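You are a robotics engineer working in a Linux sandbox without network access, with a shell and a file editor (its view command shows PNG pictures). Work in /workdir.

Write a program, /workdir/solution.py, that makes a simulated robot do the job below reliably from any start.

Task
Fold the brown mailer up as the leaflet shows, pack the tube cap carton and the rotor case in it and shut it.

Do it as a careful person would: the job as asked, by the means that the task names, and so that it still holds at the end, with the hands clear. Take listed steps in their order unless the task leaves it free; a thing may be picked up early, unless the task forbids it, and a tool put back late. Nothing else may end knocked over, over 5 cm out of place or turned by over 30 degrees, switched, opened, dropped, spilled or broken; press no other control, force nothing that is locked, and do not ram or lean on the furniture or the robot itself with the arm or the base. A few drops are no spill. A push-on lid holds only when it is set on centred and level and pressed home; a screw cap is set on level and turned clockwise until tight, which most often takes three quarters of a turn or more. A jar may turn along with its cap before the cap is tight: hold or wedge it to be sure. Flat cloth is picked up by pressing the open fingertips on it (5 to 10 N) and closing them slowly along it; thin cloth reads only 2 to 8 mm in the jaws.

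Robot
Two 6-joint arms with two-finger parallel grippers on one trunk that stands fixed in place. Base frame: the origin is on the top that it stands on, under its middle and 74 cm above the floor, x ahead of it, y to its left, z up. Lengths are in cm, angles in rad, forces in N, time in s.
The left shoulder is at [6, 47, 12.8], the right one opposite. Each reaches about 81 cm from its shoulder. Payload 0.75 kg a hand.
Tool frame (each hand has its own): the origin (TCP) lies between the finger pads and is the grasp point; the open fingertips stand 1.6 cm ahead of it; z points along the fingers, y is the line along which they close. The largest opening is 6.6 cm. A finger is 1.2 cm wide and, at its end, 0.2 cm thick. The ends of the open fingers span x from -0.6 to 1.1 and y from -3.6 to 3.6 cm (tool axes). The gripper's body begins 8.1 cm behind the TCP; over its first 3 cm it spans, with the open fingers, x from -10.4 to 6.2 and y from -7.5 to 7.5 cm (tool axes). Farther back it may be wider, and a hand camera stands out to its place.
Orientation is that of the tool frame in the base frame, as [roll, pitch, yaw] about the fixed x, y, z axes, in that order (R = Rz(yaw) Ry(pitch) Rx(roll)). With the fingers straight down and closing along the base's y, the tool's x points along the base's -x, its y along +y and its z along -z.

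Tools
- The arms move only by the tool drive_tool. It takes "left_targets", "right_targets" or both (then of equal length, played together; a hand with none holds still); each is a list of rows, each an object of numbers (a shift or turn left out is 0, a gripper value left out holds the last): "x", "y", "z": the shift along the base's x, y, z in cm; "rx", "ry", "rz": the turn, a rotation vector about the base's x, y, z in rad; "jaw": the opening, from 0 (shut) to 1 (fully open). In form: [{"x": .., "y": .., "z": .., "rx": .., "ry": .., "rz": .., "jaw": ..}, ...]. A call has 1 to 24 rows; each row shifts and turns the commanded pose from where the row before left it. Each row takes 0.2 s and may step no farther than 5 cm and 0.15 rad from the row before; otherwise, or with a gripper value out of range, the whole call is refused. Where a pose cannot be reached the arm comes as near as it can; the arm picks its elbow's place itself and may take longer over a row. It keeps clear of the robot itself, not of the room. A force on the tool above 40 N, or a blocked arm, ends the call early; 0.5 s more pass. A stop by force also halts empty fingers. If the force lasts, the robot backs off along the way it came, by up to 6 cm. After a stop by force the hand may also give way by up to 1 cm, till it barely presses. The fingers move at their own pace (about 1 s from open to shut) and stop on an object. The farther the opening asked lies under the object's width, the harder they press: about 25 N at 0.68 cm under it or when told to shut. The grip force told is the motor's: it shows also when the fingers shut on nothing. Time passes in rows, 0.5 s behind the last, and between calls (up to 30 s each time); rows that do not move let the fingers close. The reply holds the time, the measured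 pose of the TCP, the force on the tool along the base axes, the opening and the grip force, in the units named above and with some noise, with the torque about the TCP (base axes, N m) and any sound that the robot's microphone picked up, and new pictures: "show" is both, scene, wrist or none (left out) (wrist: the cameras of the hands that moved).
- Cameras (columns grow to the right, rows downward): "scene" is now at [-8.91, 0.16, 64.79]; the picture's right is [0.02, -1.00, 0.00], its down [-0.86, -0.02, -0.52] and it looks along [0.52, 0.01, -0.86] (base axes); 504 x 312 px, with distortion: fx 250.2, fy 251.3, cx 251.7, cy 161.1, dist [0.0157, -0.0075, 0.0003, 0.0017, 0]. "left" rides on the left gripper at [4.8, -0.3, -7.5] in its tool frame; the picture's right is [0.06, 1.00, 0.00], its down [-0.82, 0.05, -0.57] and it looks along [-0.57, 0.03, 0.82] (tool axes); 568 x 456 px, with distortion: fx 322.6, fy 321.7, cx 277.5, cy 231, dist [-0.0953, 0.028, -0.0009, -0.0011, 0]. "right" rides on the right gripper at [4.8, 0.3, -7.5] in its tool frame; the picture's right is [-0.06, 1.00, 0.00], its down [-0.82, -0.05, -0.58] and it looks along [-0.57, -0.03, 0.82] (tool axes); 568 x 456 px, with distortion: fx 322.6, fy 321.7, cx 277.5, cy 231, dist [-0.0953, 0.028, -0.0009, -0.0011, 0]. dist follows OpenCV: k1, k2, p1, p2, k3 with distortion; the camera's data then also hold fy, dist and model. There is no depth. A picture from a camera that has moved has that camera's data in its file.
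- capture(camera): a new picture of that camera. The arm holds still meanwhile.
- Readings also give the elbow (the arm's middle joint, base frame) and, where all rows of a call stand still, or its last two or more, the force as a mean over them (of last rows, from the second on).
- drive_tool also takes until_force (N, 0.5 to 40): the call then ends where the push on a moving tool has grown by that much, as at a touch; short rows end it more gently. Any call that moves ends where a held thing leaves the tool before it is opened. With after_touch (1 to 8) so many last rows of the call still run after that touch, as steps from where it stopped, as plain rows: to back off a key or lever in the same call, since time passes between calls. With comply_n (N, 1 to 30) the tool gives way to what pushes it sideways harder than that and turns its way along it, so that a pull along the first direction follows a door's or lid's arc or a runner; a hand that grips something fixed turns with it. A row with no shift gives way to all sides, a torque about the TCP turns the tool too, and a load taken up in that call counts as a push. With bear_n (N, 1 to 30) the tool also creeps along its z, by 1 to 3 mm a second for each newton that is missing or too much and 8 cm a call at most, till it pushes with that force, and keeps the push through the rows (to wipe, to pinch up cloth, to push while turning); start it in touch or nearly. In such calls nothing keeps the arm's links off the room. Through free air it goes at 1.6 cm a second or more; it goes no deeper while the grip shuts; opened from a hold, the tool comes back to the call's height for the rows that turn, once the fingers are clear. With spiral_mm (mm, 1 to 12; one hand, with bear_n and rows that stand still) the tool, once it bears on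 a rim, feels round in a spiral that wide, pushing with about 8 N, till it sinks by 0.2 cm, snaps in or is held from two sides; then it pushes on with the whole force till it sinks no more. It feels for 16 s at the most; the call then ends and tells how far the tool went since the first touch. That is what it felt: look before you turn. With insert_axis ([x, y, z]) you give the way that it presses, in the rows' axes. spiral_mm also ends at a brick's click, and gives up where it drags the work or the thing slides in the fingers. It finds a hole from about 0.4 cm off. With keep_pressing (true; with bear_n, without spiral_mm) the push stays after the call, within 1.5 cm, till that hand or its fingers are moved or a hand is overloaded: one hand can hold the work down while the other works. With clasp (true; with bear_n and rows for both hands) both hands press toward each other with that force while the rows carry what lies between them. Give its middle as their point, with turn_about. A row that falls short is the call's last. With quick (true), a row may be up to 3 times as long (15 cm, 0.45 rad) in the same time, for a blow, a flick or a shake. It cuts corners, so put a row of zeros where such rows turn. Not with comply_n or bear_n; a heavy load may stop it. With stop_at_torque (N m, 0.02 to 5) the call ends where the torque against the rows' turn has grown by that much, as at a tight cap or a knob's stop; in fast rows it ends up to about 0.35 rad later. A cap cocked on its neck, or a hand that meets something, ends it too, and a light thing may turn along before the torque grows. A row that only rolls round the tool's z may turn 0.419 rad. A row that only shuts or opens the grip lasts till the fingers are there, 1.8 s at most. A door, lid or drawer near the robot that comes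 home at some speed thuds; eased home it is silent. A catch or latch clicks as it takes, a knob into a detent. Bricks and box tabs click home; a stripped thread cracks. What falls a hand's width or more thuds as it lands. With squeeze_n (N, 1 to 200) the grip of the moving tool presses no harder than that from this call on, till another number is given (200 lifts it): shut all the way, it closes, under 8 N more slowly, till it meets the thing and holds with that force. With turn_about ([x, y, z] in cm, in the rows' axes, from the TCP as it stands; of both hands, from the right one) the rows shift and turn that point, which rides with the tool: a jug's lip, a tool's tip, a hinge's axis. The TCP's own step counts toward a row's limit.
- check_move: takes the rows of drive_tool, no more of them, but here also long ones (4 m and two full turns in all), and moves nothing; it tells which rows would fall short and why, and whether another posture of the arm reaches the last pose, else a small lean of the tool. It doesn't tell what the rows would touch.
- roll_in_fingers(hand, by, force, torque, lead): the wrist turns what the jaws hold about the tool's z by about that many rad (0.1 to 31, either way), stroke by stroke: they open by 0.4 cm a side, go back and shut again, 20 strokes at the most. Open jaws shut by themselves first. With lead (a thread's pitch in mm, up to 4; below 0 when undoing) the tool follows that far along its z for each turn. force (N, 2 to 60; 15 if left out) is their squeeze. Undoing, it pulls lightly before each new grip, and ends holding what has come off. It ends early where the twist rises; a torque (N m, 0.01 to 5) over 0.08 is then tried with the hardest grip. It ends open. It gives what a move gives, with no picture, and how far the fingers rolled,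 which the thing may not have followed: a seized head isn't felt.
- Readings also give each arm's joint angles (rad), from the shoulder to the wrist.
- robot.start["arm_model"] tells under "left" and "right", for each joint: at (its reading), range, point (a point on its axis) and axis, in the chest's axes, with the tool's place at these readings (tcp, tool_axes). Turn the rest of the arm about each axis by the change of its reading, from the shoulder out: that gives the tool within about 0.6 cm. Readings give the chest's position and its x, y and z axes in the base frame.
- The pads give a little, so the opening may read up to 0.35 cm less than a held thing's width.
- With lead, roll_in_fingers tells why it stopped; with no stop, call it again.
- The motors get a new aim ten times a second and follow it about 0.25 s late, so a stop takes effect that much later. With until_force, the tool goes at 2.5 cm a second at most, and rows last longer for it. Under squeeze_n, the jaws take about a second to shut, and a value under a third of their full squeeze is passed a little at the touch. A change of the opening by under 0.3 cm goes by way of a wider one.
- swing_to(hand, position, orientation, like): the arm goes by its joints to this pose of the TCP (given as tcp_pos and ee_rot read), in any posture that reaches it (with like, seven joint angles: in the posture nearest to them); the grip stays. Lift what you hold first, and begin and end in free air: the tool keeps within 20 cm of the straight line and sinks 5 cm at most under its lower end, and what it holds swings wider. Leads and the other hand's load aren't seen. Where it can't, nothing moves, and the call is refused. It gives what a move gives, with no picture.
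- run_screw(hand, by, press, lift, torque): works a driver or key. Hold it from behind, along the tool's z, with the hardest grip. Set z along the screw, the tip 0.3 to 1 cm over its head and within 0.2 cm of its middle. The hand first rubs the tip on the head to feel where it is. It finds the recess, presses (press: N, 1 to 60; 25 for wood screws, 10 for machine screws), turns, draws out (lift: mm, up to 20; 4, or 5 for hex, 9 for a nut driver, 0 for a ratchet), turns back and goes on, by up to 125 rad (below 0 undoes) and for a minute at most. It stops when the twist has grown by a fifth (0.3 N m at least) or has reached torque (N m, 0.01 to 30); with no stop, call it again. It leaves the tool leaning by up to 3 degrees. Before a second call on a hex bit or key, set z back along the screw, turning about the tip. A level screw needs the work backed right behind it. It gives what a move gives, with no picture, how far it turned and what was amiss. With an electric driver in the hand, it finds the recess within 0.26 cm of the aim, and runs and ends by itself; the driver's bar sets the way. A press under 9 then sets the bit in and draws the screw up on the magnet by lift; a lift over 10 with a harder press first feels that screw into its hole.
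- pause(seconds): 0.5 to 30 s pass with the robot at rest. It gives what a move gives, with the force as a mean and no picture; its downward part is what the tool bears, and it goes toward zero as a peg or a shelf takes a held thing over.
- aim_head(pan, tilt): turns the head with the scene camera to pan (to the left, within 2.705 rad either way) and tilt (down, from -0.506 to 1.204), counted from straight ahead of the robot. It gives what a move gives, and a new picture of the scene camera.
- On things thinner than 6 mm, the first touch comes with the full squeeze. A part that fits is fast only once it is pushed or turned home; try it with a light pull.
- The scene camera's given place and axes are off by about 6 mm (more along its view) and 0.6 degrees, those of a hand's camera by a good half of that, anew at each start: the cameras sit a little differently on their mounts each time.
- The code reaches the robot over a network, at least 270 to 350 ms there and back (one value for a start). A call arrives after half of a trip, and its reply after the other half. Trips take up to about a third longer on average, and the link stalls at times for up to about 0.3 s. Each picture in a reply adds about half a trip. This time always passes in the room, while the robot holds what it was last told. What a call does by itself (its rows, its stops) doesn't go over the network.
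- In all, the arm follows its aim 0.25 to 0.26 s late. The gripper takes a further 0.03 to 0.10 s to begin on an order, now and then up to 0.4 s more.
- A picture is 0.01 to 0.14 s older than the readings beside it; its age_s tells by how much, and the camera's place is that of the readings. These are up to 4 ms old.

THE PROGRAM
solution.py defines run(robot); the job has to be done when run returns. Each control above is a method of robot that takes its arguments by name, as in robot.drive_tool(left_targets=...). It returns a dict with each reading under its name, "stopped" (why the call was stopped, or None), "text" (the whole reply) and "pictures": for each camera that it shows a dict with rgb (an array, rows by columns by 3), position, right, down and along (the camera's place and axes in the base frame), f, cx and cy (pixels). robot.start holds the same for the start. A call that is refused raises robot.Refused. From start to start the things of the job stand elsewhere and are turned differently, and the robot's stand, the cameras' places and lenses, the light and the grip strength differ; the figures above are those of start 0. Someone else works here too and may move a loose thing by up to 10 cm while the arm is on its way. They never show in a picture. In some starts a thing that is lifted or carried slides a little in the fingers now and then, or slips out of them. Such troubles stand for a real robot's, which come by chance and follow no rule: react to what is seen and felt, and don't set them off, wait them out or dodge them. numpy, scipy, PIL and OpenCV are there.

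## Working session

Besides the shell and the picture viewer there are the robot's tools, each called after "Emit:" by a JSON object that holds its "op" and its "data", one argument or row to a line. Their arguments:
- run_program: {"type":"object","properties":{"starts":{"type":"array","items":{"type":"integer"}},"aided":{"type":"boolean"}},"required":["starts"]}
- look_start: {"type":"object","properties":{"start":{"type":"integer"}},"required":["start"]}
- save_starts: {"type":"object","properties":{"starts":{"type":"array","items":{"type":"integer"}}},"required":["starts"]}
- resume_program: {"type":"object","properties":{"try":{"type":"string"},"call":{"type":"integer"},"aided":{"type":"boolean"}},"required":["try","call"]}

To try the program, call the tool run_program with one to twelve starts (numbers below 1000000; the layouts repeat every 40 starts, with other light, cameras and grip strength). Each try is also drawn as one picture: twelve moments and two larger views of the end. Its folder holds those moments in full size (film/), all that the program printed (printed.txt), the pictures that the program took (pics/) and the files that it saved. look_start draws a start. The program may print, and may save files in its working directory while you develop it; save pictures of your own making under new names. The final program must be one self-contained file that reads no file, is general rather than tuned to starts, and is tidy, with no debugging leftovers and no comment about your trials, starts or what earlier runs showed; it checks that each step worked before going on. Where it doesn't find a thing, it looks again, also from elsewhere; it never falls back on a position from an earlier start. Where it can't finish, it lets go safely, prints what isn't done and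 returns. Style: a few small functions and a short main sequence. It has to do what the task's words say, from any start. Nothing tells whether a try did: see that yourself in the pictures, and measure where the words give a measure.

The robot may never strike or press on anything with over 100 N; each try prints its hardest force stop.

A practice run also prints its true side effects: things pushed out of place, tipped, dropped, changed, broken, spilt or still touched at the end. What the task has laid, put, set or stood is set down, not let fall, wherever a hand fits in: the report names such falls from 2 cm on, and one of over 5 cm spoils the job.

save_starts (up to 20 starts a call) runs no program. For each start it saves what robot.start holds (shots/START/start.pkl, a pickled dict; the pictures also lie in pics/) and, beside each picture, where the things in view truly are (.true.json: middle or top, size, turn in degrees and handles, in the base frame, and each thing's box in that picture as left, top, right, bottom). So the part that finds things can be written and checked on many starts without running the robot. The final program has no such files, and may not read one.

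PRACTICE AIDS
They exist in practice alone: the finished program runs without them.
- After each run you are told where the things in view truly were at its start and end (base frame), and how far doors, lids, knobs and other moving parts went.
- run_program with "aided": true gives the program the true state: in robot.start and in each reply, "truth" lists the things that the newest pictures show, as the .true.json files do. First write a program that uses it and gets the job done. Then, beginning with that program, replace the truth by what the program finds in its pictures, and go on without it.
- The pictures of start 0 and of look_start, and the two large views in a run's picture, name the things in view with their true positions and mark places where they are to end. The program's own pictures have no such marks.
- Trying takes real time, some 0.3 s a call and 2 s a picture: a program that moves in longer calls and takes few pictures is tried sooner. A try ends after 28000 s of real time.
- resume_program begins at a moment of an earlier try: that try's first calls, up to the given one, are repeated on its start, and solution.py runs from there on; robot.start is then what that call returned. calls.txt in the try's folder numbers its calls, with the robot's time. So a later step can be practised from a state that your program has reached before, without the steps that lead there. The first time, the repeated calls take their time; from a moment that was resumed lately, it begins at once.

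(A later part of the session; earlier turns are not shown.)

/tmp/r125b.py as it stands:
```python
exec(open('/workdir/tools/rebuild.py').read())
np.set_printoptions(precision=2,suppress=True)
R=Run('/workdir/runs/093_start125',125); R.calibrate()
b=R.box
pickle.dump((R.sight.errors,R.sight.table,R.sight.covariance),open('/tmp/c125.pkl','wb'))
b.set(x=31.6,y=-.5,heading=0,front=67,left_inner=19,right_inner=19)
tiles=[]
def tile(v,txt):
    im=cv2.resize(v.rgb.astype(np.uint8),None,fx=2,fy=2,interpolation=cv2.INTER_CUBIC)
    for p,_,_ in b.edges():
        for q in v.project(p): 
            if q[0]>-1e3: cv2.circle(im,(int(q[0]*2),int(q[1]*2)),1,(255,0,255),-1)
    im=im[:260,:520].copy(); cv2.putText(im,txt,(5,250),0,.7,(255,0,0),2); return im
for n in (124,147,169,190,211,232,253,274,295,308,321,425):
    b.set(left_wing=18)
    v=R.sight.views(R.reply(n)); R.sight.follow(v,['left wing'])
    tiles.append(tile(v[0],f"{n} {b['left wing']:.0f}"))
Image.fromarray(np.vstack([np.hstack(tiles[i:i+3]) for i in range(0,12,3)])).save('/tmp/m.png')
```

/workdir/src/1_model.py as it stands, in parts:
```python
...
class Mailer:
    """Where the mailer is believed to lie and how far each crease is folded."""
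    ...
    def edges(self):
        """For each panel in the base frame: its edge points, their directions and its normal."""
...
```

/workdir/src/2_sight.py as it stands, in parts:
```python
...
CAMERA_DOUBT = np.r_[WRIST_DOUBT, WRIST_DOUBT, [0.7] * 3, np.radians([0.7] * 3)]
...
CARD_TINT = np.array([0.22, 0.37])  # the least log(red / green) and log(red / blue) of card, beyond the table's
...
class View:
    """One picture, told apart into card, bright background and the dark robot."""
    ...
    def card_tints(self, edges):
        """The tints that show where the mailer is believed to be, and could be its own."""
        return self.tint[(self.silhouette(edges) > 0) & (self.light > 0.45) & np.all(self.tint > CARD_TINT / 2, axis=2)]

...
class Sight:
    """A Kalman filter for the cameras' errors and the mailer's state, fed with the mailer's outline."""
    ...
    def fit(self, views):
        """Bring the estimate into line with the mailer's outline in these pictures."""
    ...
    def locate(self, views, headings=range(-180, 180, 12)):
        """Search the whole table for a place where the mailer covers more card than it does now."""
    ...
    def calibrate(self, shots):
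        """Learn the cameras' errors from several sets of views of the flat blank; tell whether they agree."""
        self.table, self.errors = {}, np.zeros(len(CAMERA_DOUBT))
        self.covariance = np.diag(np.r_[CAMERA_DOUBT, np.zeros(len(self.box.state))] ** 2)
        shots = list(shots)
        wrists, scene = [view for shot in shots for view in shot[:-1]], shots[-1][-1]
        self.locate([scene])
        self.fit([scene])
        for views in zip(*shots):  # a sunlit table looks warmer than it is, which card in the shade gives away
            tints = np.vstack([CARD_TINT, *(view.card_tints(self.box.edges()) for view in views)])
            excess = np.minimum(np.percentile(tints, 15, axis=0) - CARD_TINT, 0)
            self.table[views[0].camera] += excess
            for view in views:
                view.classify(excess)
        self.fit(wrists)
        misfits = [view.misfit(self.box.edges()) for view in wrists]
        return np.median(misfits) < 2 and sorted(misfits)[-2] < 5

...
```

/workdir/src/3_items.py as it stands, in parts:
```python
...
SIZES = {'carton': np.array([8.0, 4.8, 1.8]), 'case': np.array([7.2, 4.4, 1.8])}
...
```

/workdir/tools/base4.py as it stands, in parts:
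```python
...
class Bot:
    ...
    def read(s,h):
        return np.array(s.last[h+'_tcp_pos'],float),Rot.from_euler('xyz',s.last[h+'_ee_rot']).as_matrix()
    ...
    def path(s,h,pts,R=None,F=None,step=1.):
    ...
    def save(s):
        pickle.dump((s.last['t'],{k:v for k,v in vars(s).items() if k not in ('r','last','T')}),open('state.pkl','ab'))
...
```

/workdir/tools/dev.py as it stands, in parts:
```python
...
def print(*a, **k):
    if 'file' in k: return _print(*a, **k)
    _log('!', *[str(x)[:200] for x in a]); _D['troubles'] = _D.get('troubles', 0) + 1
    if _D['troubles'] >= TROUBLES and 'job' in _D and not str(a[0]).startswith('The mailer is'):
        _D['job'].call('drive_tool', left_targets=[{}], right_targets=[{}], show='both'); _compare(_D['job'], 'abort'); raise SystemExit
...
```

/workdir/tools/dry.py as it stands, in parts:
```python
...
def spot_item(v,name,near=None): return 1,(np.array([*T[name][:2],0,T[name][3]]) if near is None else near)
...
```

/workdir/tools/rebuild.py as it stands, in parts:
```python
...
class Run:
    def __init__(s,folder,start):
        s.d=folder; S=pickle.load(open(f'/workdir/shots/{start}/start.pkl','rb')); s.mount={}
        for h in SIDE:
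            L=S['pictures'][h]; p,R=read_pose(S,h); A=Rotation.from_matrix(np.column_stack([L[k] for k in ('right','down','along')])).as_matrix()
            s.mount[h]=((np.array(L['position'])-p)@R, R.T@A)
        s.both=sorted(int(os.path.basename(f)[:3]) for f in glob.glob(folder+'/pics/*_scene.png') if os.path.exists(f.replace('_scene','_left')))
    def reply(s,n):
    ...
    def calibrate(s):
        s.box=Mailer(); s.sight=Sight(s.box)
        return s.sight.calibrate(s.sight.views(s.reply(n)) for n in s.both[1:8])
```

```bash
cd /workdir; cat > /tmp/stat.py <<'EOF'
import os; os.environ['OMP_NUM_THREADS']=os.environ['OPENBLAS_NUM_THREADS']='1'
exec(open('/workdir/tools/rebuild.py').read())
cv2.setNumThreads(1)
np.set_printoptions(precision=2,suppress=True,linewidth=200,floatmode='fixed',sign=' ')
def job(d):
    S=int(d.split('start')[1]); R=Run(d,S); R.box=b=Mailer(); R.sight=s=Sight(b)
    s.table, s.errors = {}, np.zeros(len(CAMERA_DOUBT))
    s.covariance = np.diag(np.r_[CAMERA_DOUBT, np.zeros(len(b.state))] ** 2)
    shots=[s.views(R.reply(n)) for n in R.both[1:8]]; scene=shots[-1][-1]
    s.locate([scene]); s.fit([scene]); out={}
    for views in zip(*shots):
        t=np.vstack([CARD_TINT,*(v.card_tints(b.edges()) for v in views)])
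        out[views[0].camera]=(s.table[views[0].camera].copy(),np.percentile(t,15,axis=0)-CARD_TINT,np.percentile(t,50,axis=0))
    ok=R.calibrate()
    pickle.dump((R.sight.errors,R.sight.table,R.sight.covariance,dict(R.box.state),out),open(f'/tmp/cal_{S}.pkl','wb'))
    return f'{S:3d} L{S%40:2d} {int(ok)} '+' | '.join(f'{o[1]}' for c,o in out.items())
from multiprocessing import Pool
ds=[d for d in sorted(glob.glob('/workdir/runs/0[89]*_start*')) if d.split('/')[-1][:3] in ('084','088','090','092','093')]
with Pool(2) as p:
    for r in p.imap(job,ds): print(r,flush=True)
EOF
time python3 /tmp/stat.py
```

```text
103 L23 1 [ 0.05  0.08] | [-0.04 -0.06] | [ 0.02  0.03]
110 L30 1 [ 0.01  0.02] | [ 0.01  0.02] | [ 0.00  0.01]
 82 L 2 1 [ 0.01  0.03] | [ 0.01  0.01] | [ 0.00  0.01]
 85 L 5 1 [ 0.00  0.01] | [ 0.00  0.01] | [-0.00  0.01]
 87 L 7 1 [ 0.01  0.01] | [ 0.01  0.00] | [ 0.00  0.00]
 89 L 9 1 [ 0.00  0.01] | [ 0.00 -0.00] | [-0.00  0.00]
 94 L14 1 [ 0.01  0.02] | [ 0.02  0.01] | [ 0.00  0.00]
 95 L15 1 [ 0.01  0.02] | [ 0.00  0.02] | [ 0.01  0.02]
 96 L16 1 [ 0.01  0.02] | [ 0.02  0.01] | [ 0.01  0.00]
 97 L17 1 [ 0.01  0.01] | [ 0.01  0.01] | [ 0.00  0.01]
 98 L18 1 [ 0.00  0.00] | [ 0.00  0.00] | [-0.00 -0.00]
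 99 L19 1 [ 0.03  0.04] | [-0.01 -0.06] | [ 0.02  0.02]
100 L20 1 [ 0.01 -0.00] | [ 0.00 -0.00] | [-0.01 -0.01]
101 L21 1 [ 0.01  0.02] | [ 0.02  0.01] | [ 0.01  0.01]
102 L22 1 [ 0.01  0.02] | [ 0.02  0.01] | [ 0.01  0.01]
104 L24 1 [-0.00  0.02] | [ 0.00  0.01] | [-0.00  0.01]
105 L25 1 [ 0.00  0.01] | [ 0.00  0.00] | [-0.00 -0.00]
106 L26 1 [ 0.01  0.02] | [ 0.03  0.01] | [ 0.01  0.01]
107 L27 1 [ 0.01  0.02] | [ 0.01  0.02] | [ 0.01  0.02]
108 L28 1 [ 0.02  0.03] | [ 0.01  0.01] | [ 0.01  0.00]
109 L29 1 [ 0.01  0.02] | [ 0.01  0.01] | [ 0.00  0.00]
111 L31 1 [-0.00  0.01] | [ 0.00 -0.00] | [ 0.00  0.01]
113 L33 1 [ 0.00  0.02] | [ 0.01  0.01] | [ 0.00  0.01]
138 L18 1 [ 0.02  0.01] | [ 0.03  0.01] | [ 0.01  0.01]
112 L32 1 [-0.06 -0.11] | [ 0.03  0.03] | [ 0.02  0.01]
114 L34 1 [ 0.01  0.02] | [ 0.02  0.00] | [ 0.01  0.00]
115 L35 1 [ 0.01  0.03] | [ 0.01  0.00] | [ 0.00 -0.00]
116 L36 1 [ 0.00  0.01] | [ 0.00  0.01] | [ 0.01  0.02]
117 L37 1 [ 0.08  0.11] | [-0.03 -0.08] | [ 0.04  0.04]
118 L38 1 [ 0.01 -0.00] | [ 0.02  0.02] | [ 0.01  0.02]
119 L39 1 [-0.00  0.00] | [ 0.00 -0.00] | [-0.00  0.00]
120 L 0 1 [ 0.00  0.02] | [ 0.01  0.01] | [ 0.00  0.01]
121 L 1 1 [ 0.01  0.02] | [ 0.01  0.01] | [-0.00 -0.01]
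123 L 3 1 [ 0.01  0.01] | [ 0.02  0.01] | [ 0.00 -0.00]
124 L 4 1 [ 0.00  0.02] | [ 0.01  0.01] | [ 0.01  0.01]
145 L25 1 [ 0.00  0.01] | [ 0.01  0.01] | [ 0.01  0.01]
126 L 6 1 [ 0.05  0.11] | [-0.01 -0.01] | [ 0.04  0.08]
128 L 8 1 [ 0.01  0.02] | [-0.00  0.00] | [-0.00  0.00]
130 L10 1 [ 0.01  0.02] | [ 0.01  0.01] | [ 0.01  0.01]
131 L11 1 [ 0.01  0.01] | [ 0.01  0.01] | [ 0.00  0.00]
132 L12 1 [ 0.01  0.03] | [ 0.02  0.02] | [ 0.01  0.02]
133 L13 1 [-0.01 -0.01] | [ 0.02  0.01] | [ 0.01  0.01]
135 L15 1 [ 0.01  0.02] | [ 0.00  0.03] | [ 0.01  0.01]
143 L23 1 [ 0.03  0.06] | [-0.00 -0.00] | [ 0.00  0.01]
150 L30 1 [ 0.00 -0.00] | [-0.00  0.00] | [-0.00 -0.00]
155 L35 1 [ 0.00  0.02] | [ 0.01  0.01] | [-0.01 -0.00]
156 L36 1 [ 0.01  0.03] | [ 0.02  0.04] | [ 0.02  0.05]
164 L 4 1 [ 0.00  0.02] | [ 0.00 -0.00] | [-0.01 -0.01]
122 L 2 1 [-0.00  0.01] | [ 0.01  0.01] | [ 0.00  0.01]
125 L 5 1 [ 0.07  0.14] | [-0.07 -0.14] | [ 0.03  0.05]
127 L 7 1 [ 0.01  0.01] | [ 0.02  0.01] | [ 0.02  0.01]
129 L 9 1 [ 0.01  0.01] | [ 0.03  0.01] | [ 0.01  0.00]
134 L14 1 [-0.00  0.02] | [ 0.00  0.01] | [-0.00  0.01]
136 L16 1 [ 0.01 -0.00] | [ 0.00  0.03] | [ 0.00 -0.00]
137 L17 1 [ 0.00  0.01] | [ 0.01  0.02] | [-0.00  0.01]
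139 L19 1 [-0.00  0.01] | [ 0.00 -0.00] | [-0.01 -0.02]
160 L 0 1 [-0.04 -0.07] | [ 0.02  0.03] | [ 0.01  0.02]
161 L 1 1 [ 0.02  0.02] | [ 0.02  0.01] | [ 0.02  0.01]
178 L18 1 [ 0.02  0.01] | [ 0.02  0.01] | [ 0.01  0.01]
185 L25 1 [ 0.01  0.02] | [ 0.02  0.01] | [ 0.01  0.01]
real	1m29.131s
user	2m46.723s
sys	0m3.280s
```

```bash
cd /workdir; cat > /tmp/cmp.py <<'EOF'
exec(open('/workdir/tools/rebuild.py').read())
rows=[]
for S in (117,126,103,143):
    d=glob.glob(f'/workdir/runs/0[89]*_start{S}')[-1]; R=Run(d,S)
    errors,table,_,_,out=pickle.load(open(f'/tmp/cal_{S}.pkl','rb'))
    ns=sorted(int(os.path.basename(f)[:3]) for f in glob.glob(d+'/pics/*_left.png')); ns=[n for n in ns if n>60]
    t=[]
    for n in [ns[int(k*(len(ns)-1))] for k in (.3,.5,.7,.85,.95)]:
        r=R.reply(n); dd=out['left'][1]
        v=[View('left',r,errors,{'left':table['left']+k*np.maximum(dd,0)}) for k in (0,.6,1)]
        im=v[0].rgb.astype(np.uint8).copy()
        im[(v[0].card>0)&(v[2].card==0)]=(255,255,0); im[(v[0].card>0)&(v[1].card==0)]=(255,0,0)
        im=cv2.resize(im,None,fx=.6,fy=.6,interpolation=cv2.INTER_AREA); cv2.putText(im,f'{S} {n}',(5,265),0,.6,(255,255,255),2); t.append(im)
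    rows.append(np.hstack(t))
Image.fromarray(np.vstack(rows)).save('/tmp/m.png')
EOF
python3 /tmp/cmp.py
```

```text
(no output)
```

View /tmp/m.png

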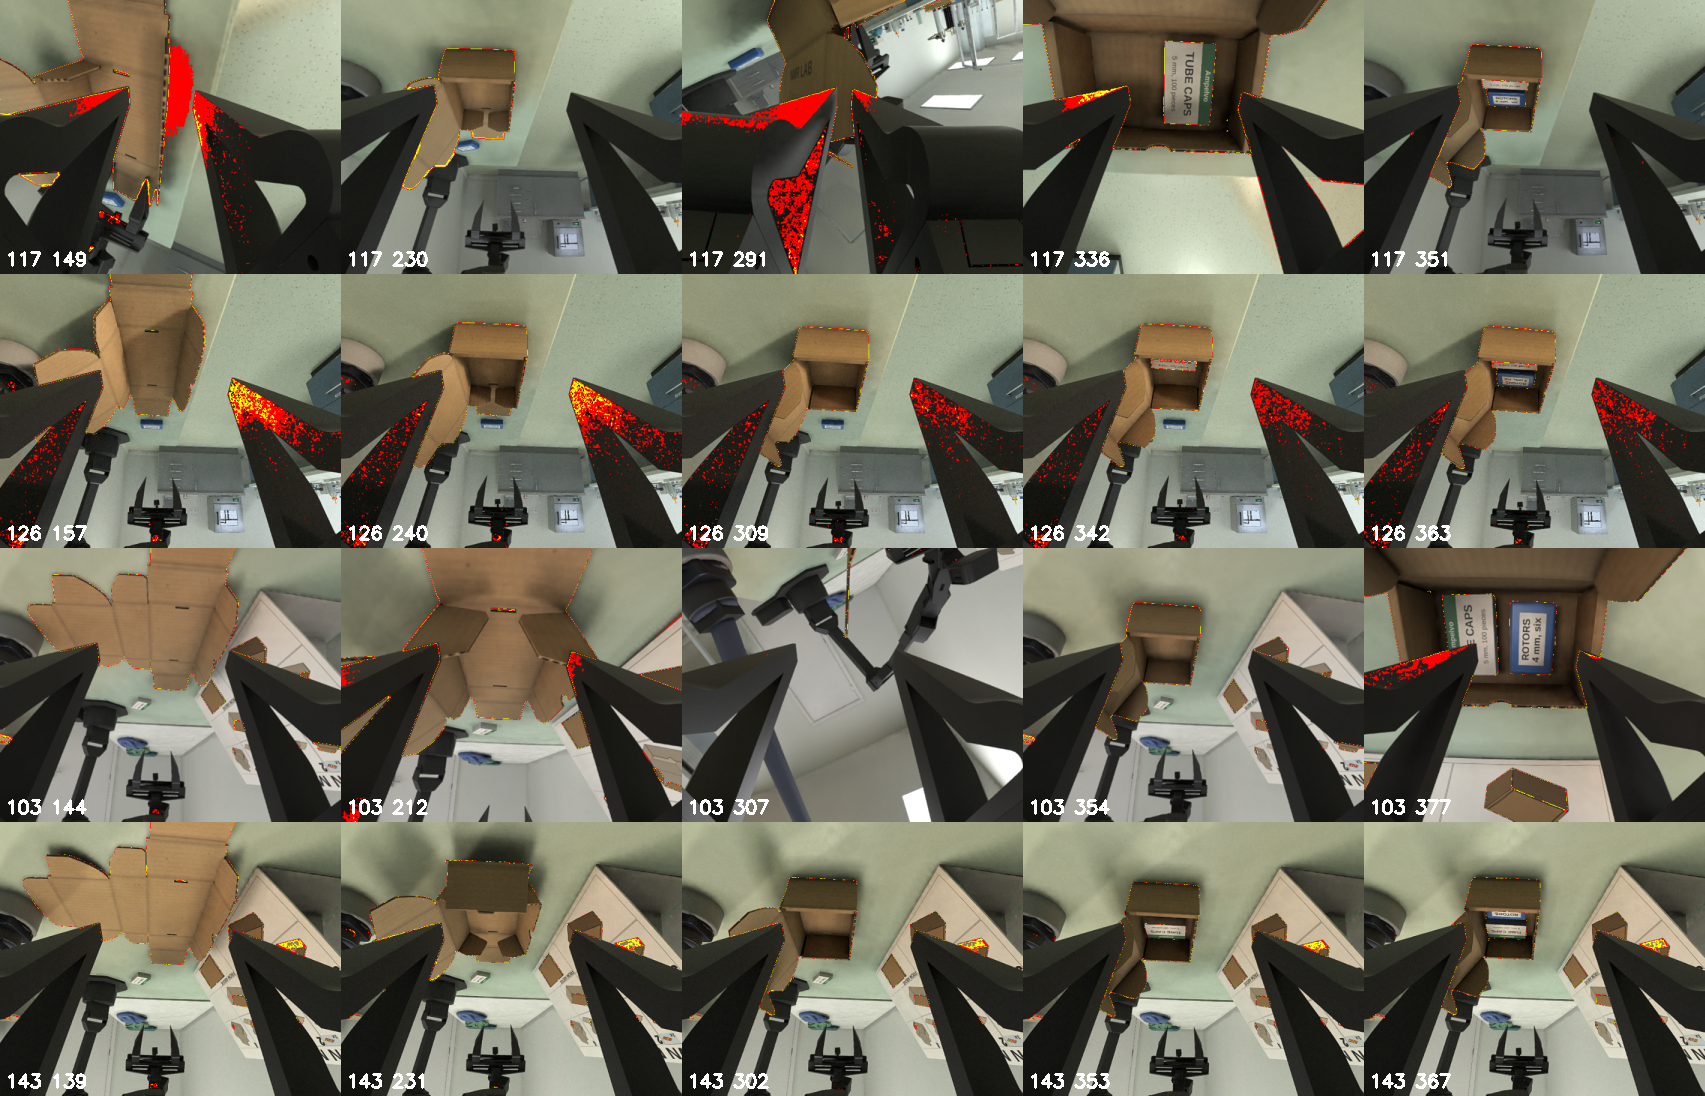

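```bash
cd /workdir; cp -r src /tmp/src_091; python3 - <<'EOF'
p='src/2_sight.py'; s=open(p).read()
old=s[s.index("        for views in zip(*shots):  # a sunlit"):s.index("            self.table[views[0].camera] += excess")]
new='''        for views in zip(*shots):  # in uneven light, the card's own tint tells how warm the light on it is
            tints = np.vstack([CARD_TINT, *(view.card_tints(self.box.edges()) for view in views)])
            excess = np.percentile(tints, 15, axis=0) - CARD_TINT
            excess -= excess.clip(0, [0.03, 0.05])
'''
s=s.replace(old,new); open(p,'w').write(s)
EOF
diff /tmp/src_091/2_sight.py src/2_sight.py; python3 /tmp/r125b.py; cat src/3_items.py
```

```text
243c243
<         for views in zip(*shots):  # a sunlit table looks warmer than it is, which card in the shade gives away
---
>         for views in zip(*shots):  # in uneven light, the card's own tint tells how warm the light on it is
245c245,246
<             excess = np.minimum(np.percentile(tints, 15, axis=0) - CARD_TINT, 0)
---
>             excess = np.percentile(tints, 15, axis=0) - CARD_TINT
>             excess -= excess.clip(0, [0.03, 0.05])


# ---------------------------------------------------------------- the items

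SIZES = {'carton': np.array([8.0, 4.8, 1.8]), 'case': np.array([7.2, 4.4, 1.8])}


def item_layers(view, name):
    """A picture's tint, where it could show the item, and where it shows the case's blue or the carton's green."""
    redder, warmer = np.moveaxis(view.tint, -1, 0)
    blue = np.clip((redder - warmer) / 0.1 - 1.5, 0, 1)
    if name == 'case':
        return np.float32(np.dstack([blue / 10, blue, blue]))
    face = (1 - blue) * (1 - view.card) * (view.light > 0.2)
    return np.float32(np.dstack([redder, face, face * np.clip(-redder / 0.08 - 1.2, 0, 1)]))


def item_scores(view, name, layers, poses, gap):
    """For each pose (x, y, z of the foot, heading): how clearly its four edges show, and the colour along one."""
    half, height = SIZES[name][:2] / 2, SIZES[name][2]
    outward = np.array([1, 1j, -1, -1j])[:, None]
    rim = outward * (np.tile(half, 2)[:, None] + 1j * np.tile(half[::-1], 2)[:, None] * np.linspace(-0.8, 0.8, 7))
    x, y, foot, heading = poses.T[:, :, None, None]
    turned = np.exp(1j * np.radians(heading))
    rim, outward = x + 1j * y + rim * turned, outward * turned
    top = np.broadcast_to(foot + height, rim.shape)
    outline = np.where(((complex(*view.origin[:2]) - rim) / outward).real < 0, top, foot)
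    lines = (rim - gap * outward, outline), (rim + gap * outward, outline), (rim - outward / 2, top)
    inside, outside, border = (sample(layers, view.project(np.stack([xy.real, xy.imag, z], -1))) for xy, z in lines)
    edges = np.clip(abs(inside - outside)[..., 0] / 0.05 - 0.3, 0, 1) * inside[..., 1]
    return edges.mean(axis=(1, 2)) * np.clip(2.5 * border[:, 1::2, :, 2].mean(2).max(1), 0.1, 1)


def spot_item(view, name, near=None):
    """The item's score and pose in a picture, anywhere on the table or close to the pose `near`."""
    layers = item_layers(view, name)
    if near is None:
        poses = grid(np.arange(-6., 40), np.arange(-54., 55), [0], [0])
        poses = poses[(norm(poses[:, None, :2] - COLUMNS, axis=2).min(1) > 8)
                      & (norm(poses[:, :2] - view.origin[:2], axis=1) < 1.5 * view.origin[2])]
        ring = np.array([turn(Z, angle) @ (1.8 * (U + Z)) for angle in range(0, 360, 45)])
        hits = sample(layers, view.project(poses[:, :3] + ring[:, None]))[..., 2].sum(0)
        trials = [poses[np.argsort(hits)[-500:]] + [0, 0, 0, heading] for heading in range(0, 180, 15)]
        near = np.vstack(trials)[np.argmax([item_scores(view, name, layers, part, 0.7) for part in trials])]
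    steps = np.arange(-3, 4)
    for stride in (0.7, 0.4, 0.2, 0.08):
        poses = near + grid(steps, steps, [0], 12 * steps) * stride
        near = poses[item_scores(view, name, layers, poses, 0.05 + stride).argmax()]
    return item_scores(view, name, layers, near[None], 0.5)[0], near
```

View /tmp/m.png

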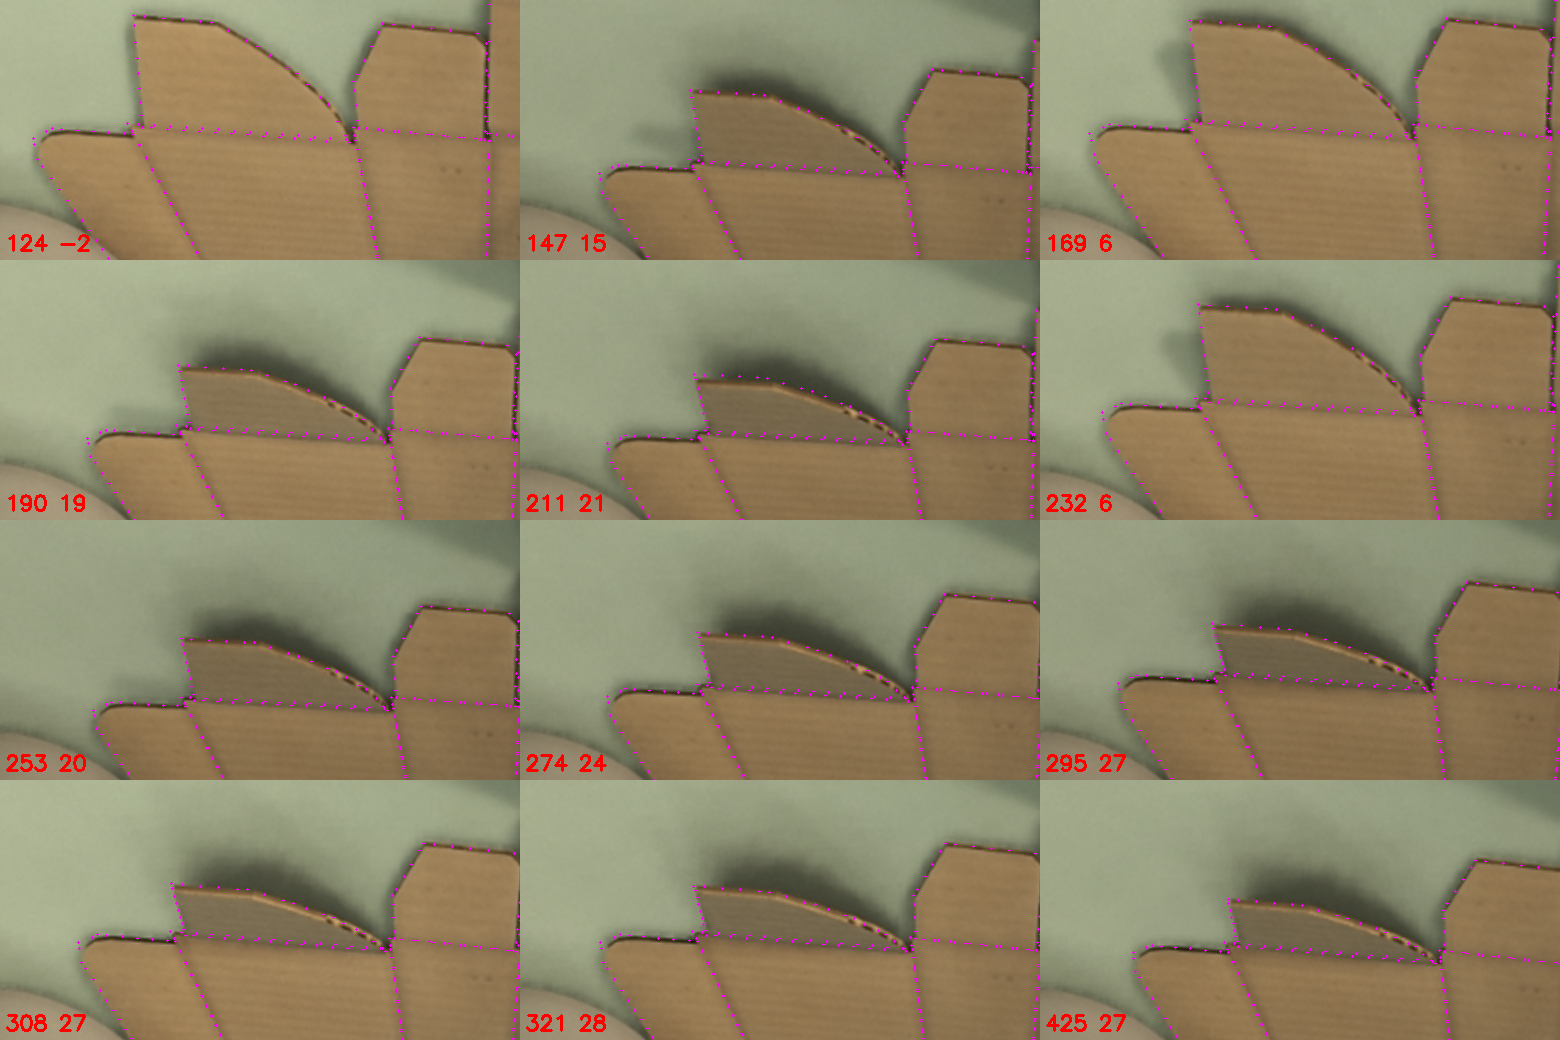

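```bash
cd /workdir; cat > /tmp/it.py <<'EOF'
exec(open('/workdir/tools/rebuild.py').read())
np.set_printoptions(precision=1,suppress=True)
for S in (117,126,103):
    d=glob.glob(f'/workdir/runs/0[89]*_start{S}')[-1]; R=Run(d,S)
    errors,table,_,_,out=pickle.load(open(f'/tmp/cal_{S}.pkl','rb'))
    ns=sorted(int(os.path.basename(f)[:3]) for f in glob.glob(d+'/pics/*_left.png')); 
    alls=sorted(int(os.path.basename(f)[:3]) for f in glob.glob(d+'/pics/*_scene.png'))
    for cam,nn in (('left',[n for n in ns if n not in R.both][-8:]),('scene',[alls[9],alls[-12]])):
      dd=out[cam][1]; ex=np.maximum(dd-[.03,.05],0)
      for n in nn:
        r=R.reply(n); o=[]
        for name in SIZES:
            a=[spot_item(View(cam,r,errors,{cam:table[cam]+k*ex}),name) for k in (0,1)]
            if max(a[0][0],a[1][0])>.2: o.append(f'{name} {a[0][0]:.2f}->{a[1][0]:.2f} d={norm((a[0][1]-a[1][1])[:2]):.2f}')
        if o: print(S,cam,n,o,flush=True)
EOF
python3 /tmp/it.py; cat src/7_packing.py; for s in 160 161 122 127 129 134 136 137 178 139 185; do echo "== $s: $(cat runs/093_start$s/printed.txt | tr '\n' ' ')"; done
```

```text
117 left 326 ['carton 0.98->0.98 d=0.00']
117 left 336 ['carton 1.00->1.00 d=0.00']
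117 left 353 ['carton 0.71->0.75 d=0.08', 'case 0.92->0.98 d=0.02']
117 scene 14 ['carton 0.68->0.68 d=0.00', 'case 0.97->0.97 d=0.04']
117 scene 298 ['carton 0.68->0.76 d=0.23', 'case 0.98->0.96 d=0.14']
126 left 330 ['carton 1.00->1.00 d=0.00']
126 left 340 ['carton 0.53->1.00 d=0.07']
126 left 371 ['carton 0.41->0.49 d=0.08', 'case 0.50->0.60 d=1.90']
126 scene 14 ['carton 0.74->0.74 d=0.00', 'case 0.85->0.92 d=0.22']
126 scene 329 ['carton 0.79->0.79 d=0.00', 'case 0.94->0.96 d=0.00']
103 left 368 ['case 1.00->1.00 d=0.04']
103 left 377 ['carton 0.64->0.75 d=0.00', 'case 1.00->1.00 d=0.00']
103 left 379 ['carton 0.58->0.64 d=2.45', 'case 0.64->0.64 d=0.00']
103 scene 13 ['carton 0.88->0.88 d=0.00', 'case 0.76->0.76 d=0.00']
103 scene 267 ['carton 0.79->0.79 d=0.00', 'case 0.52->0.52 d=0.00']


# ---------------------------------------------------------------- picking and packing

SEARCH_POSES = [LOOKOUT, (22, 32, 27, 0, -10, 0), (26, 22, 24, 0, 10, 100), (14, 20, 26, 0, -10, 180)]
BERTHS = np.array([9, 13.4, 13.4])  # how near to each of the COLUMNS the fingers can come
WIDEST_BERTHS = np.array([16, 33.4, 33.4])  # the same where the hand leans toward them
TURNING_PLACE = np.array([17, 27, 0, 0])  # where the left hand can turn clear of the COLUMNS and the open lid
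ITEM_SQUEEZE = 15


def find_items(job, *names):
    """These items' poses (x, y, z of the foot, heading), looked for from one place after another."""
    best = dict.fromkeys(names, (0, None))
    for pose in SEARCH_POSES:
        for view in job.look_from(*pose):
            best = {name: max(best[name], spot_item(view, name), key=lambda found: found[0]) for name in names}
        if all(score > 0.65 for score, _ in best.values()):
            break
    for name, (score, _) in best.items():
        if score < 0.45:
            raise Trouble(f'the {name} was not found')
    return [place for _, place in best.values()]


def item_grip(place, rise=0.):
    """The fingertips' point and axes, in the base frame, for holding an item at this pose."""
    return place[:3] + (0.65 + rise) * Z, turn(Z, place[3]) @ lean(15, 0, V)


def room(hand, place):
    """How much room the robot's own columns leave the hand at this grip; it needs least when it leans away."""
    point, axes = item_grip(place)
    if any(inverse(hand, point + rise * Z - axes @ TIP, axes, 1) is None for rise in (0, 9)):
        return -np.inf
    away = place[:2] - COLUMNS
    extra = np.interp(abs(wrap(place[3] - bearing(away))), [0, 70, 140, 180], [0, 7, 7, 20])
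    return np.min(norm(away, axis=1) - np.minimum(BERTHS + extra, WIDEST_BERTHS))


def look_closely(job, hand, name, place, over):
    """The item's exact pose, as the hand sees it from above the pose `over`."""
    job.play({hand: job.route(hand, job.fixed(*item_grip(over, 9)))}, 2, 'wrist')
    score, place = spot_item(job.sight.views(job.reply)[0], name, place)
    if score < 0.45:
        raise Trouble(f'the {name} is not where it was')
    return place


def pull_clear(job, hand, name, place):
    """Slide an item away from the nearest column, with the fingertips on the far corner of its top."""
    column, berth = min(zip(COLUMNS, BERTHS), key=lambda pair: norm(place[:2] - pair[0]))

    def on_top(pulled):
        corners = grid([-1, 1], [-1, 1]) * (SIZES[name][:2] / 2 - 1.2) @ turn(Z, place[3])[:2, :2].T
        corner = max(place[:2] + corners - column, key=norm)
        return np.r_[column + unit(corner) * (max(norm(corner), berth - 1.5) + pulled), 0, bearing(corner)]

    place = look_closely(job, hand, name, place, on_top(0))
    start, end = (job.fixed(*item_grip(on_top(pulled), 1.15), jaw=0.8) for pulled in (0, 7))
    job.move(hand, start._replace(point=start.point + 7 * Z), Goal(start.point + Z),
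             Goal(start.point, force=-4 * Z, stride=0.3), Goal(end.point, force=-4 * Z, stride=0.8))
    release(job, hand)


def bear(job, hand, name, plan, wait=0, show='none'):
    """Run a plan with an item in the hand, and make sure that it is still there."""
    job.play({hand: plan}, wait, show, stops=0)
    if job.width(hand) < SIZES[name][1] - 0.8:
        raise Trouble(f'the {name} slipped out of the {hand} hand')


def pick(job, name, place):
    """Lift the item by its long sides. Returns the hand and the pose at which the item lay."""
    hand = 'left' if place[1] > 0 else 'right'

    def merit(grip):
        failures = sum(norm((grip - tried) * [1, 1, 0, 0.1]) < 2 for tried in job.grips)
        return min(room(hand, grip), 0), -(failures // 2), -abs(grip[3])

    for _ in range(3):
        place = max((np.r_[place[:3], wrap(place[3] + half)] for half in (0, 180)), key=merit)
        if room(hand, place) >= 0:
            break
        pull_clear(job, hand, name, place)
        place, = find_items(job, name)
    job.grips.append(place)
    place = look_closely(job, hand, name, place, place)
    grip = job.fixed(*item_grip(place))
    job.move(hand, grip._replace(point=grip.point + 3.5 * Z), grip._replace(stride=0.8), wait=0)
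    job.grip(hand, SIZES[name][1] - 0.6, SIZES[name][1] + 0.4, squeeze=ITEM_SQUEEZE)
    bear(job, hand, name, job.plan(hand, [Goal(grip.point + 3 * Z, stride=0.8)]))
    return hand, place


def carry_low(job, hand, name, place, show='none'):
    bear(job, hand, name, job.route(hand, job.fixed(*item_grip(place, 3), jaw=0)), show=show)


def put(job, hand, name, place, over=3):
    """Lower the held item onto this pose from `over` cm above it, and let go if it gets there."""
    grip = job.fixed(*item_grip(place), jaw=0)
    above = grip._replace(point=grip.point + over * Z)
    bear(job, hand, name, job.plan(hand, [above, Goal(grip.point + Z, stride=1.2),
                                          Goal(grip.point, force=-3 * Z, stride=0.3)]), wait=1)
    if job.lag(hand)[2] > 0.9:
        bear(job, hand, name, job.plan(hand, [above]))
        return False
    job.move(hand, Goal(job.pose(hand, measured=True)[0]), Goal(jaw=job.width(hand) + 0.8), wait=2)
    job.move(hand, Goal(grip.point + 3 * Z, stride=1), Goal(grip.point + 11 * Z), wait=2, show='wrist',
             squeeze_n=FULL_SQUEEZE)
    return True


def swept(box):
    """Points (x, y) that the blank's edge passes on its way to the station and beyond it."""
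    start = np.array([box['x'], box['y'], wrap(box['heading'])])
    turned = [[min(start[0], 14), 0, np.clip(start[2], -64, 64)]] if abs(start[2]) > 64 else []
    ghost, points = Mailer(), [[LIFTING_X - 16.5, 21, 0]]
    for x, y, heading in between([start, *turned, [FLAT_X, 0, 0], [LIFTING_X, 0, 0]], 8):
        ghost.set(x=x, y=y, heading=heading)
        points += [edge[0][::3] for edge in ghost.edges()]
    return np.vstack(points)[:, :2]


def make_room(job):
    """Set aside the items that lie where the blank or the hands have to pass."""
    places, way = find_items(job, *SIZES), swept(job.box)
    for i, name in enumerate(SIZES):
        place, other = places[i], places[1 - i]
        if norm(way - place[:2], axis=1).min() < 6.5:
            spots = grid(np.arange(0., 27), np.sign(place[1]) * np.arange(20., 39))
            gaps = [norm(spots[:, None] - points, axis=2).min(1) - least
                    for points, least in ((way, 8.5), (COLUMNS, 21.5), (other[None, :2], 11))]
            best = np.argmax(np.min(gaps, axis=0).clip(max=0) - 0.02 * norm(spots - place[:2], axis=1))
            hand, _ = pick(job, name, place)
            places[i] = np.r_[spots[best], 0, 0]
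            carry_low(job, hand, name, places[i])
            if not put(job, hand, name, places[i]):
                raise Trouble(f'the {name} could not be set aside')
            job.survey()


def stow(job, name, place):
    """Lay the item lengthwise on the mailer's floor, beside the other one. Returns where it is then seen."""
    hand, origin = pick(job, name, place)
    box, s = job.box, SIDE[hand]
    aside, v = TURNING_PLACE * [1, s, 1, 1], (-sum(job.packed.values()) or s) * (5.6 - 0.63 * SIZES[name][1])
    beside, inside = (np.r_[box.to_base(spot), box['heading']] for spot in ([1.5, 16 * s, 0], [-0.3, v, 0.3]))
    crossing = [Goal(np.array([3.2, across, 8.3])) for across in (16 * s, v)]  # over the wall, ahead of the lid's wing
    bear(job, hand, name, job.plan(hand, [Goal(job.pose(hand)[0] + max(0, 10 - origin[0]) * U)]))
    carry_low(job, hand, name, aside)
    carry_low(job, hand, name, beside, show='scene')
    job.sight.glance(job.sight.views(job.reply), [])
    bear(job, hand, name, job.plan(hand, crossing))
    if not put(job, hand, name, inside, over=7.4):
        bear(job, hand, name, job.plan(hand, crossing[::-1]))
        carry_low(job, hand, name, aside)
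        put(job, hand, name, aside)
        raise Trouble(f'the {name} did not go down into the mailer')
    score, place = spot_item(job.sight.views(job.reply)[0], name, inside)
    if score < 0.3:
        raise Trouble(f'the {name} is not seen in the mailer')
    return place


def lies_in(box, place):
    return np.all(abs(box.from_base(place[:3])[:2]) < [4, 6])


def pack(job, name):
    """Put the item into the mailer, and make sure that it lies where the mailer then stands."""
    place, = find_items(job, name)
    if not lies_in(job.box, place):
        place = stow(job, name, place)
        job.survey()
    if not lies_in(job.box, place):
        raise Trouble(f'the {name} lies outside the mailer')
    job.packed[name] = np.sign(job.box.from_base(place[:3])[1])
== 160: crease_front_wall (right): it did not take. crease_front_wall (right): it did not take. crease_wing (left): it did not take. The mailer is folded, packed and shut. 
== 161: The mailer is folded, packed and shut. 
== 122: The mailer is folded, packed and shut. 
== 127: The mailer is folded, packed and shut. 
== 129: The mailer is folded, packed and shut. 
== 134: crease_front_wall (right): it did not take. The mailer is folded, packed and shut. 
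== 136: crease_front_wall (right): it did not take. crease_front_wall (right): it did not take. crease_front_wall (right): it did not take. crease_front_wall (right): it did not take. crease_front_wall (right): it did not take. The mailer is folded, packed and shut. 
== 137: The mailer is folded, packed and shut. 
== 178: The mailer is folded, packed and shut. 
== 139: The mailer is folded, packed and shut. 
== 185: crease_inner_wall (left): the right hand missed its grip. The mailer is folded, packed and shut. 
```

```bash
cd /workdir; cat > tools/inside.py <<'EOF'
"""inside.py RUN: for each start of a run, the left hand's last survey before the lid is shut, and its last of all"""
import sys,glob,os,cv2,numpy as np
tiles=[]
for d in sorted(glob.glob(f'/workdir/runs/{sys.argv[1]}_start*')):
    both=sorted(int(os.path.basename(f)[:3]) for f in glob.glob(d+'/pics/*_scene.png') if os.path.exists(f.replace('_scene','_left')))
    single=sorted(f for f in glob.glob(d+'/pics/*_left.png')+glob.glob(d+'/pics/*_right.png') if int(os.path.basename(f)[:3]) not in both)
    cand=[f for f in single if int(os.path.basename(f)[:3])<both[-2]]
    im=cv2.resize(cv2.imread(cand[-1])[:330,60:520],None,fx=.6,fy=.6,interpolation=cv2.INTER_AREA)
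    end=cv2.resize(cv2.imread(f'{d}/pics/{both[-1]:03d}_left.png')[:220,120:340],(198,198),interpolation=cv2.INTER_AREA)
    im=np.hstack([im,end]); cv2.putText(im,d.split('start')[1],(4,20),0,.7,(0,0,255),2); tiles.append(im)
while len(tiles)%3: tiles.append(0*tiles[0])
cv2.imwrite('/tmp/m.png',np.vstack([np.hstack(tiles[i:i+3]) for i in range(0,len(tiles),3)]))
EOF
python3 tools/inside.py 093
```

```text
(no output)
```

View /tmp/m.png

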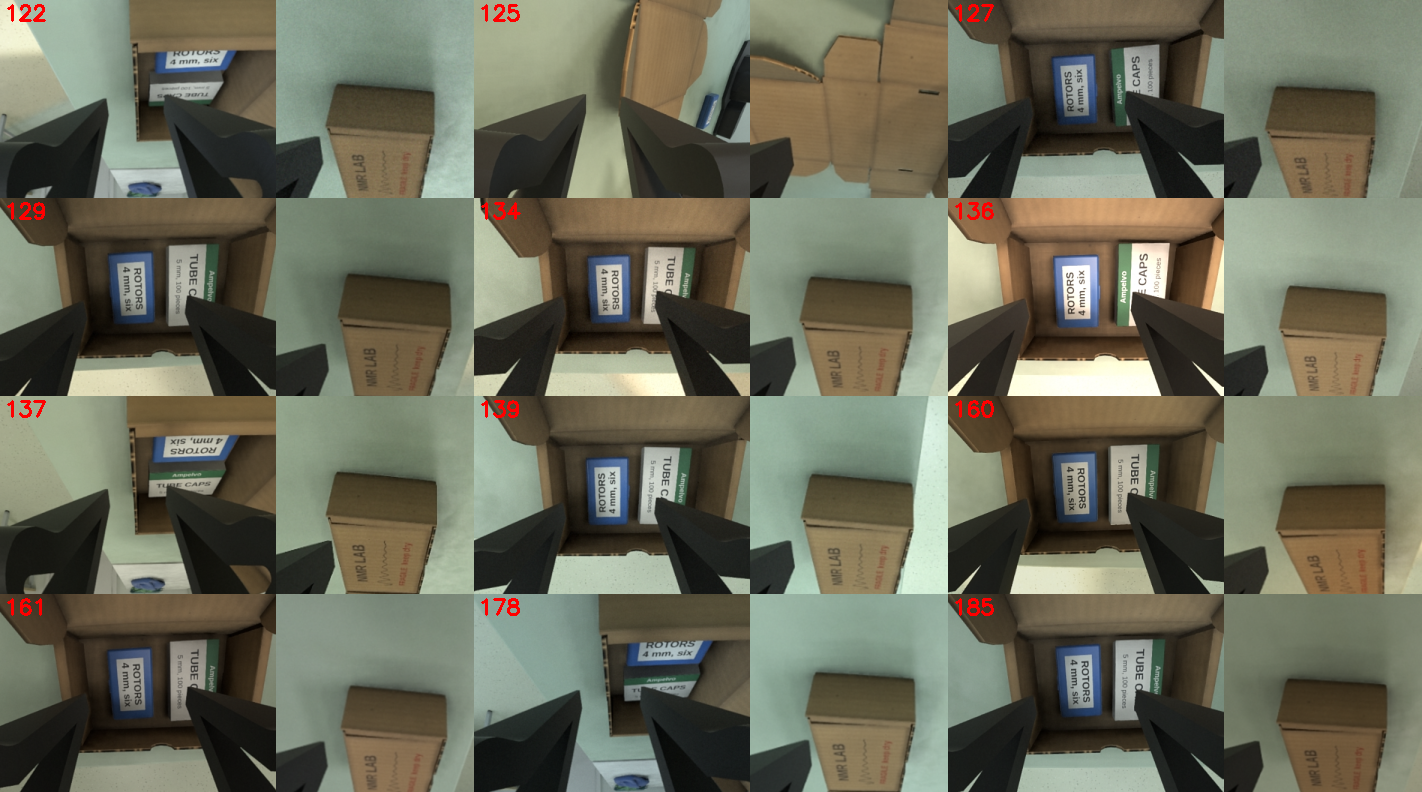

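```bash
cd /workdir; grep -v -E "drive_tool$|swing_to$" runs/093_start137/calls.txt | head; tail -3 runs/093_start137/calls.txt; ls runs/093_start137/pics/*.png | xargs -n1 basename | sed 's/.png//; s/_left/L/; s/_right/R/; s/_scene/S/' | tr '\n' ' '; grep -n swing_to runs/093_start137/calls.txt | tr '\n' ';'; echo;  grep -n swing_to runs/093_start122/calls.txt | tr '\n' ';'; cat runs/09[0-3]*/printed.txt runs/08[48]*/printed.txt | grep -v "^The mailer is folded" | sort | uniq -c | sort -rn | head -20 | cut -c1-150
```

```text
1 1.5 s aim_head
321 1011.9 s drive_tool
322 1017.7 s drive_tool
323 1019.1 s drive_tool
000L 000R 000S 001S 004L 004R 004S 005L 005R 005S 006L 006R 006S 007L 007R 007S 008L 008R 008S 009L 009R 009S 010L 010R 010S 013L 013R 013S 014L 014R 014S 015L 024L 026L 026R 026S 027L 030R 040L 040R 040S 041L 052L 052R 052S 053L 053R 053S 054R 065L 065R 065S 066L 066R 066S 067R 081L 081R 081S 082L 082R 082S 083L 083R 083S 084R 094L 094R 094S 095L 095R 095S 096L 096R 096S 097L 099R 106L 106R 106S 107L 116L 116R 116S 117L 117R 117S 118R 121L 133R 141L 141R 141S 142R 144L 153L 163L 163R 163S 164L 166R 175R 185L 185R 185S 186R 188L 206L 206R 206S 207R 209L 223L 223R 223S 224L 226R 244L 244R 244S 245L 247R 258L 258R 258S 259R 264L 273L 273R 273S 274R 278L 285L 292L 292R 292S 293L 297R 304R 311L 311R 311S 312L 312R 312S 313L 319S 323L 324L 324R 324S 325L 325R 325S 326L 326R 326S 327R 333S 337R 338L 338R 338S 339L 339R 339S 340R 346L 346R 346S 347L 350R 358L 358R 358S 2:2 4.3 s swing_to;3:3 6.3 s swing_to;99:99 322.9 s swing_to;116:116 379.1 s swing_to;175:175 579.5 s swing_to;176:176 581.0 s swing_to;191:191 628.1 s swing_to;192:192 629.7 s swing_to;211:211 684.5 s swing_to;212:212 687.2 s swing_to;231:231 744.4 s swing_to;239:239 770.9 s swing_to;251:251 801.1 s swing_to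;257:257 823.5 s swing_to;269:269 855.0 s swing_to;275:275 877.3 s swing_to;
2:2 3.9 s swing_to;3:3 6.4 s swing_to;109:109 349.5 s swing_to;126:126 405.2 s swing_to;185:185 606.8 s swing_to;186:186 608.3 s swing_to;220:220 717.2 s swing_to;221:221 719.9 s swing_to;240:240 776.9 s swing_to;248:248 803.1 s swing_to;260:260 833.4 s swing_to;266:266 855.0 s swing_to;278:278 885.8 s swing_to;284:284 908.0 s swing_to;332:332 1043.9 s swing_to;333:333 1047.5 s swing_to;     19 crease_front_wall (right): it did not take.
     14 pack (carton): the carton was not found.
     12 crease_wing (left): it did not take.
     11 shut_lid (right): it did not take.
     10 fold_back_wall (left): the left hand missed its grip.
      4 pack (case): the right hand missed its grip.
      4 pack (carton): the carton is not where it was.
      2 pack (carton): row 1 (row 1: the arm would meet the robot's body; short by 0.8 cm and 0.017 rad).
      2 pack (carton): row 1 (row 1: the arm would meet the robot's body; short by 0.7 cm and 0.017 rad).
      2 crease_inner_wall (left): the right hand missed its grip.
      2 Stopped: pack (carton) keeps failing. Not done: pack (carton), pack (case), shut_lid (right)
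      1 pack (carton): the right hand missed its grip.
      1 pack (carton): the left hand missed its grip.
      1 pack (carton): stopped in row 16 (left hand): the held thing left the tool; the commanded pose is now the measured one.
      1 pack (carton): stopped in row 15 (left hand): the held thing left the tool; the commanded pose is now the measured one.
      1 pack (carton): row 1 (row 1: the arm would meet the robot's body; short by 0.8 cm and 0.0 rad).
      1 pack (carton): row 1 (row 1: the arm would meet the robot's body; short by 0.7 cm and 0.0 rad).
      1 pack (carton): row 1 (row 1: the arm would meet the robot's body; short by 0.6 cm and 0.017 rad).
      1 crease_inner_wall (right): it did not take.
      1 crease_inner_wall (left): stopped in row 3 (left hand): the force on the tool passed its limit at 40 N (the readings are from after the stop);
```

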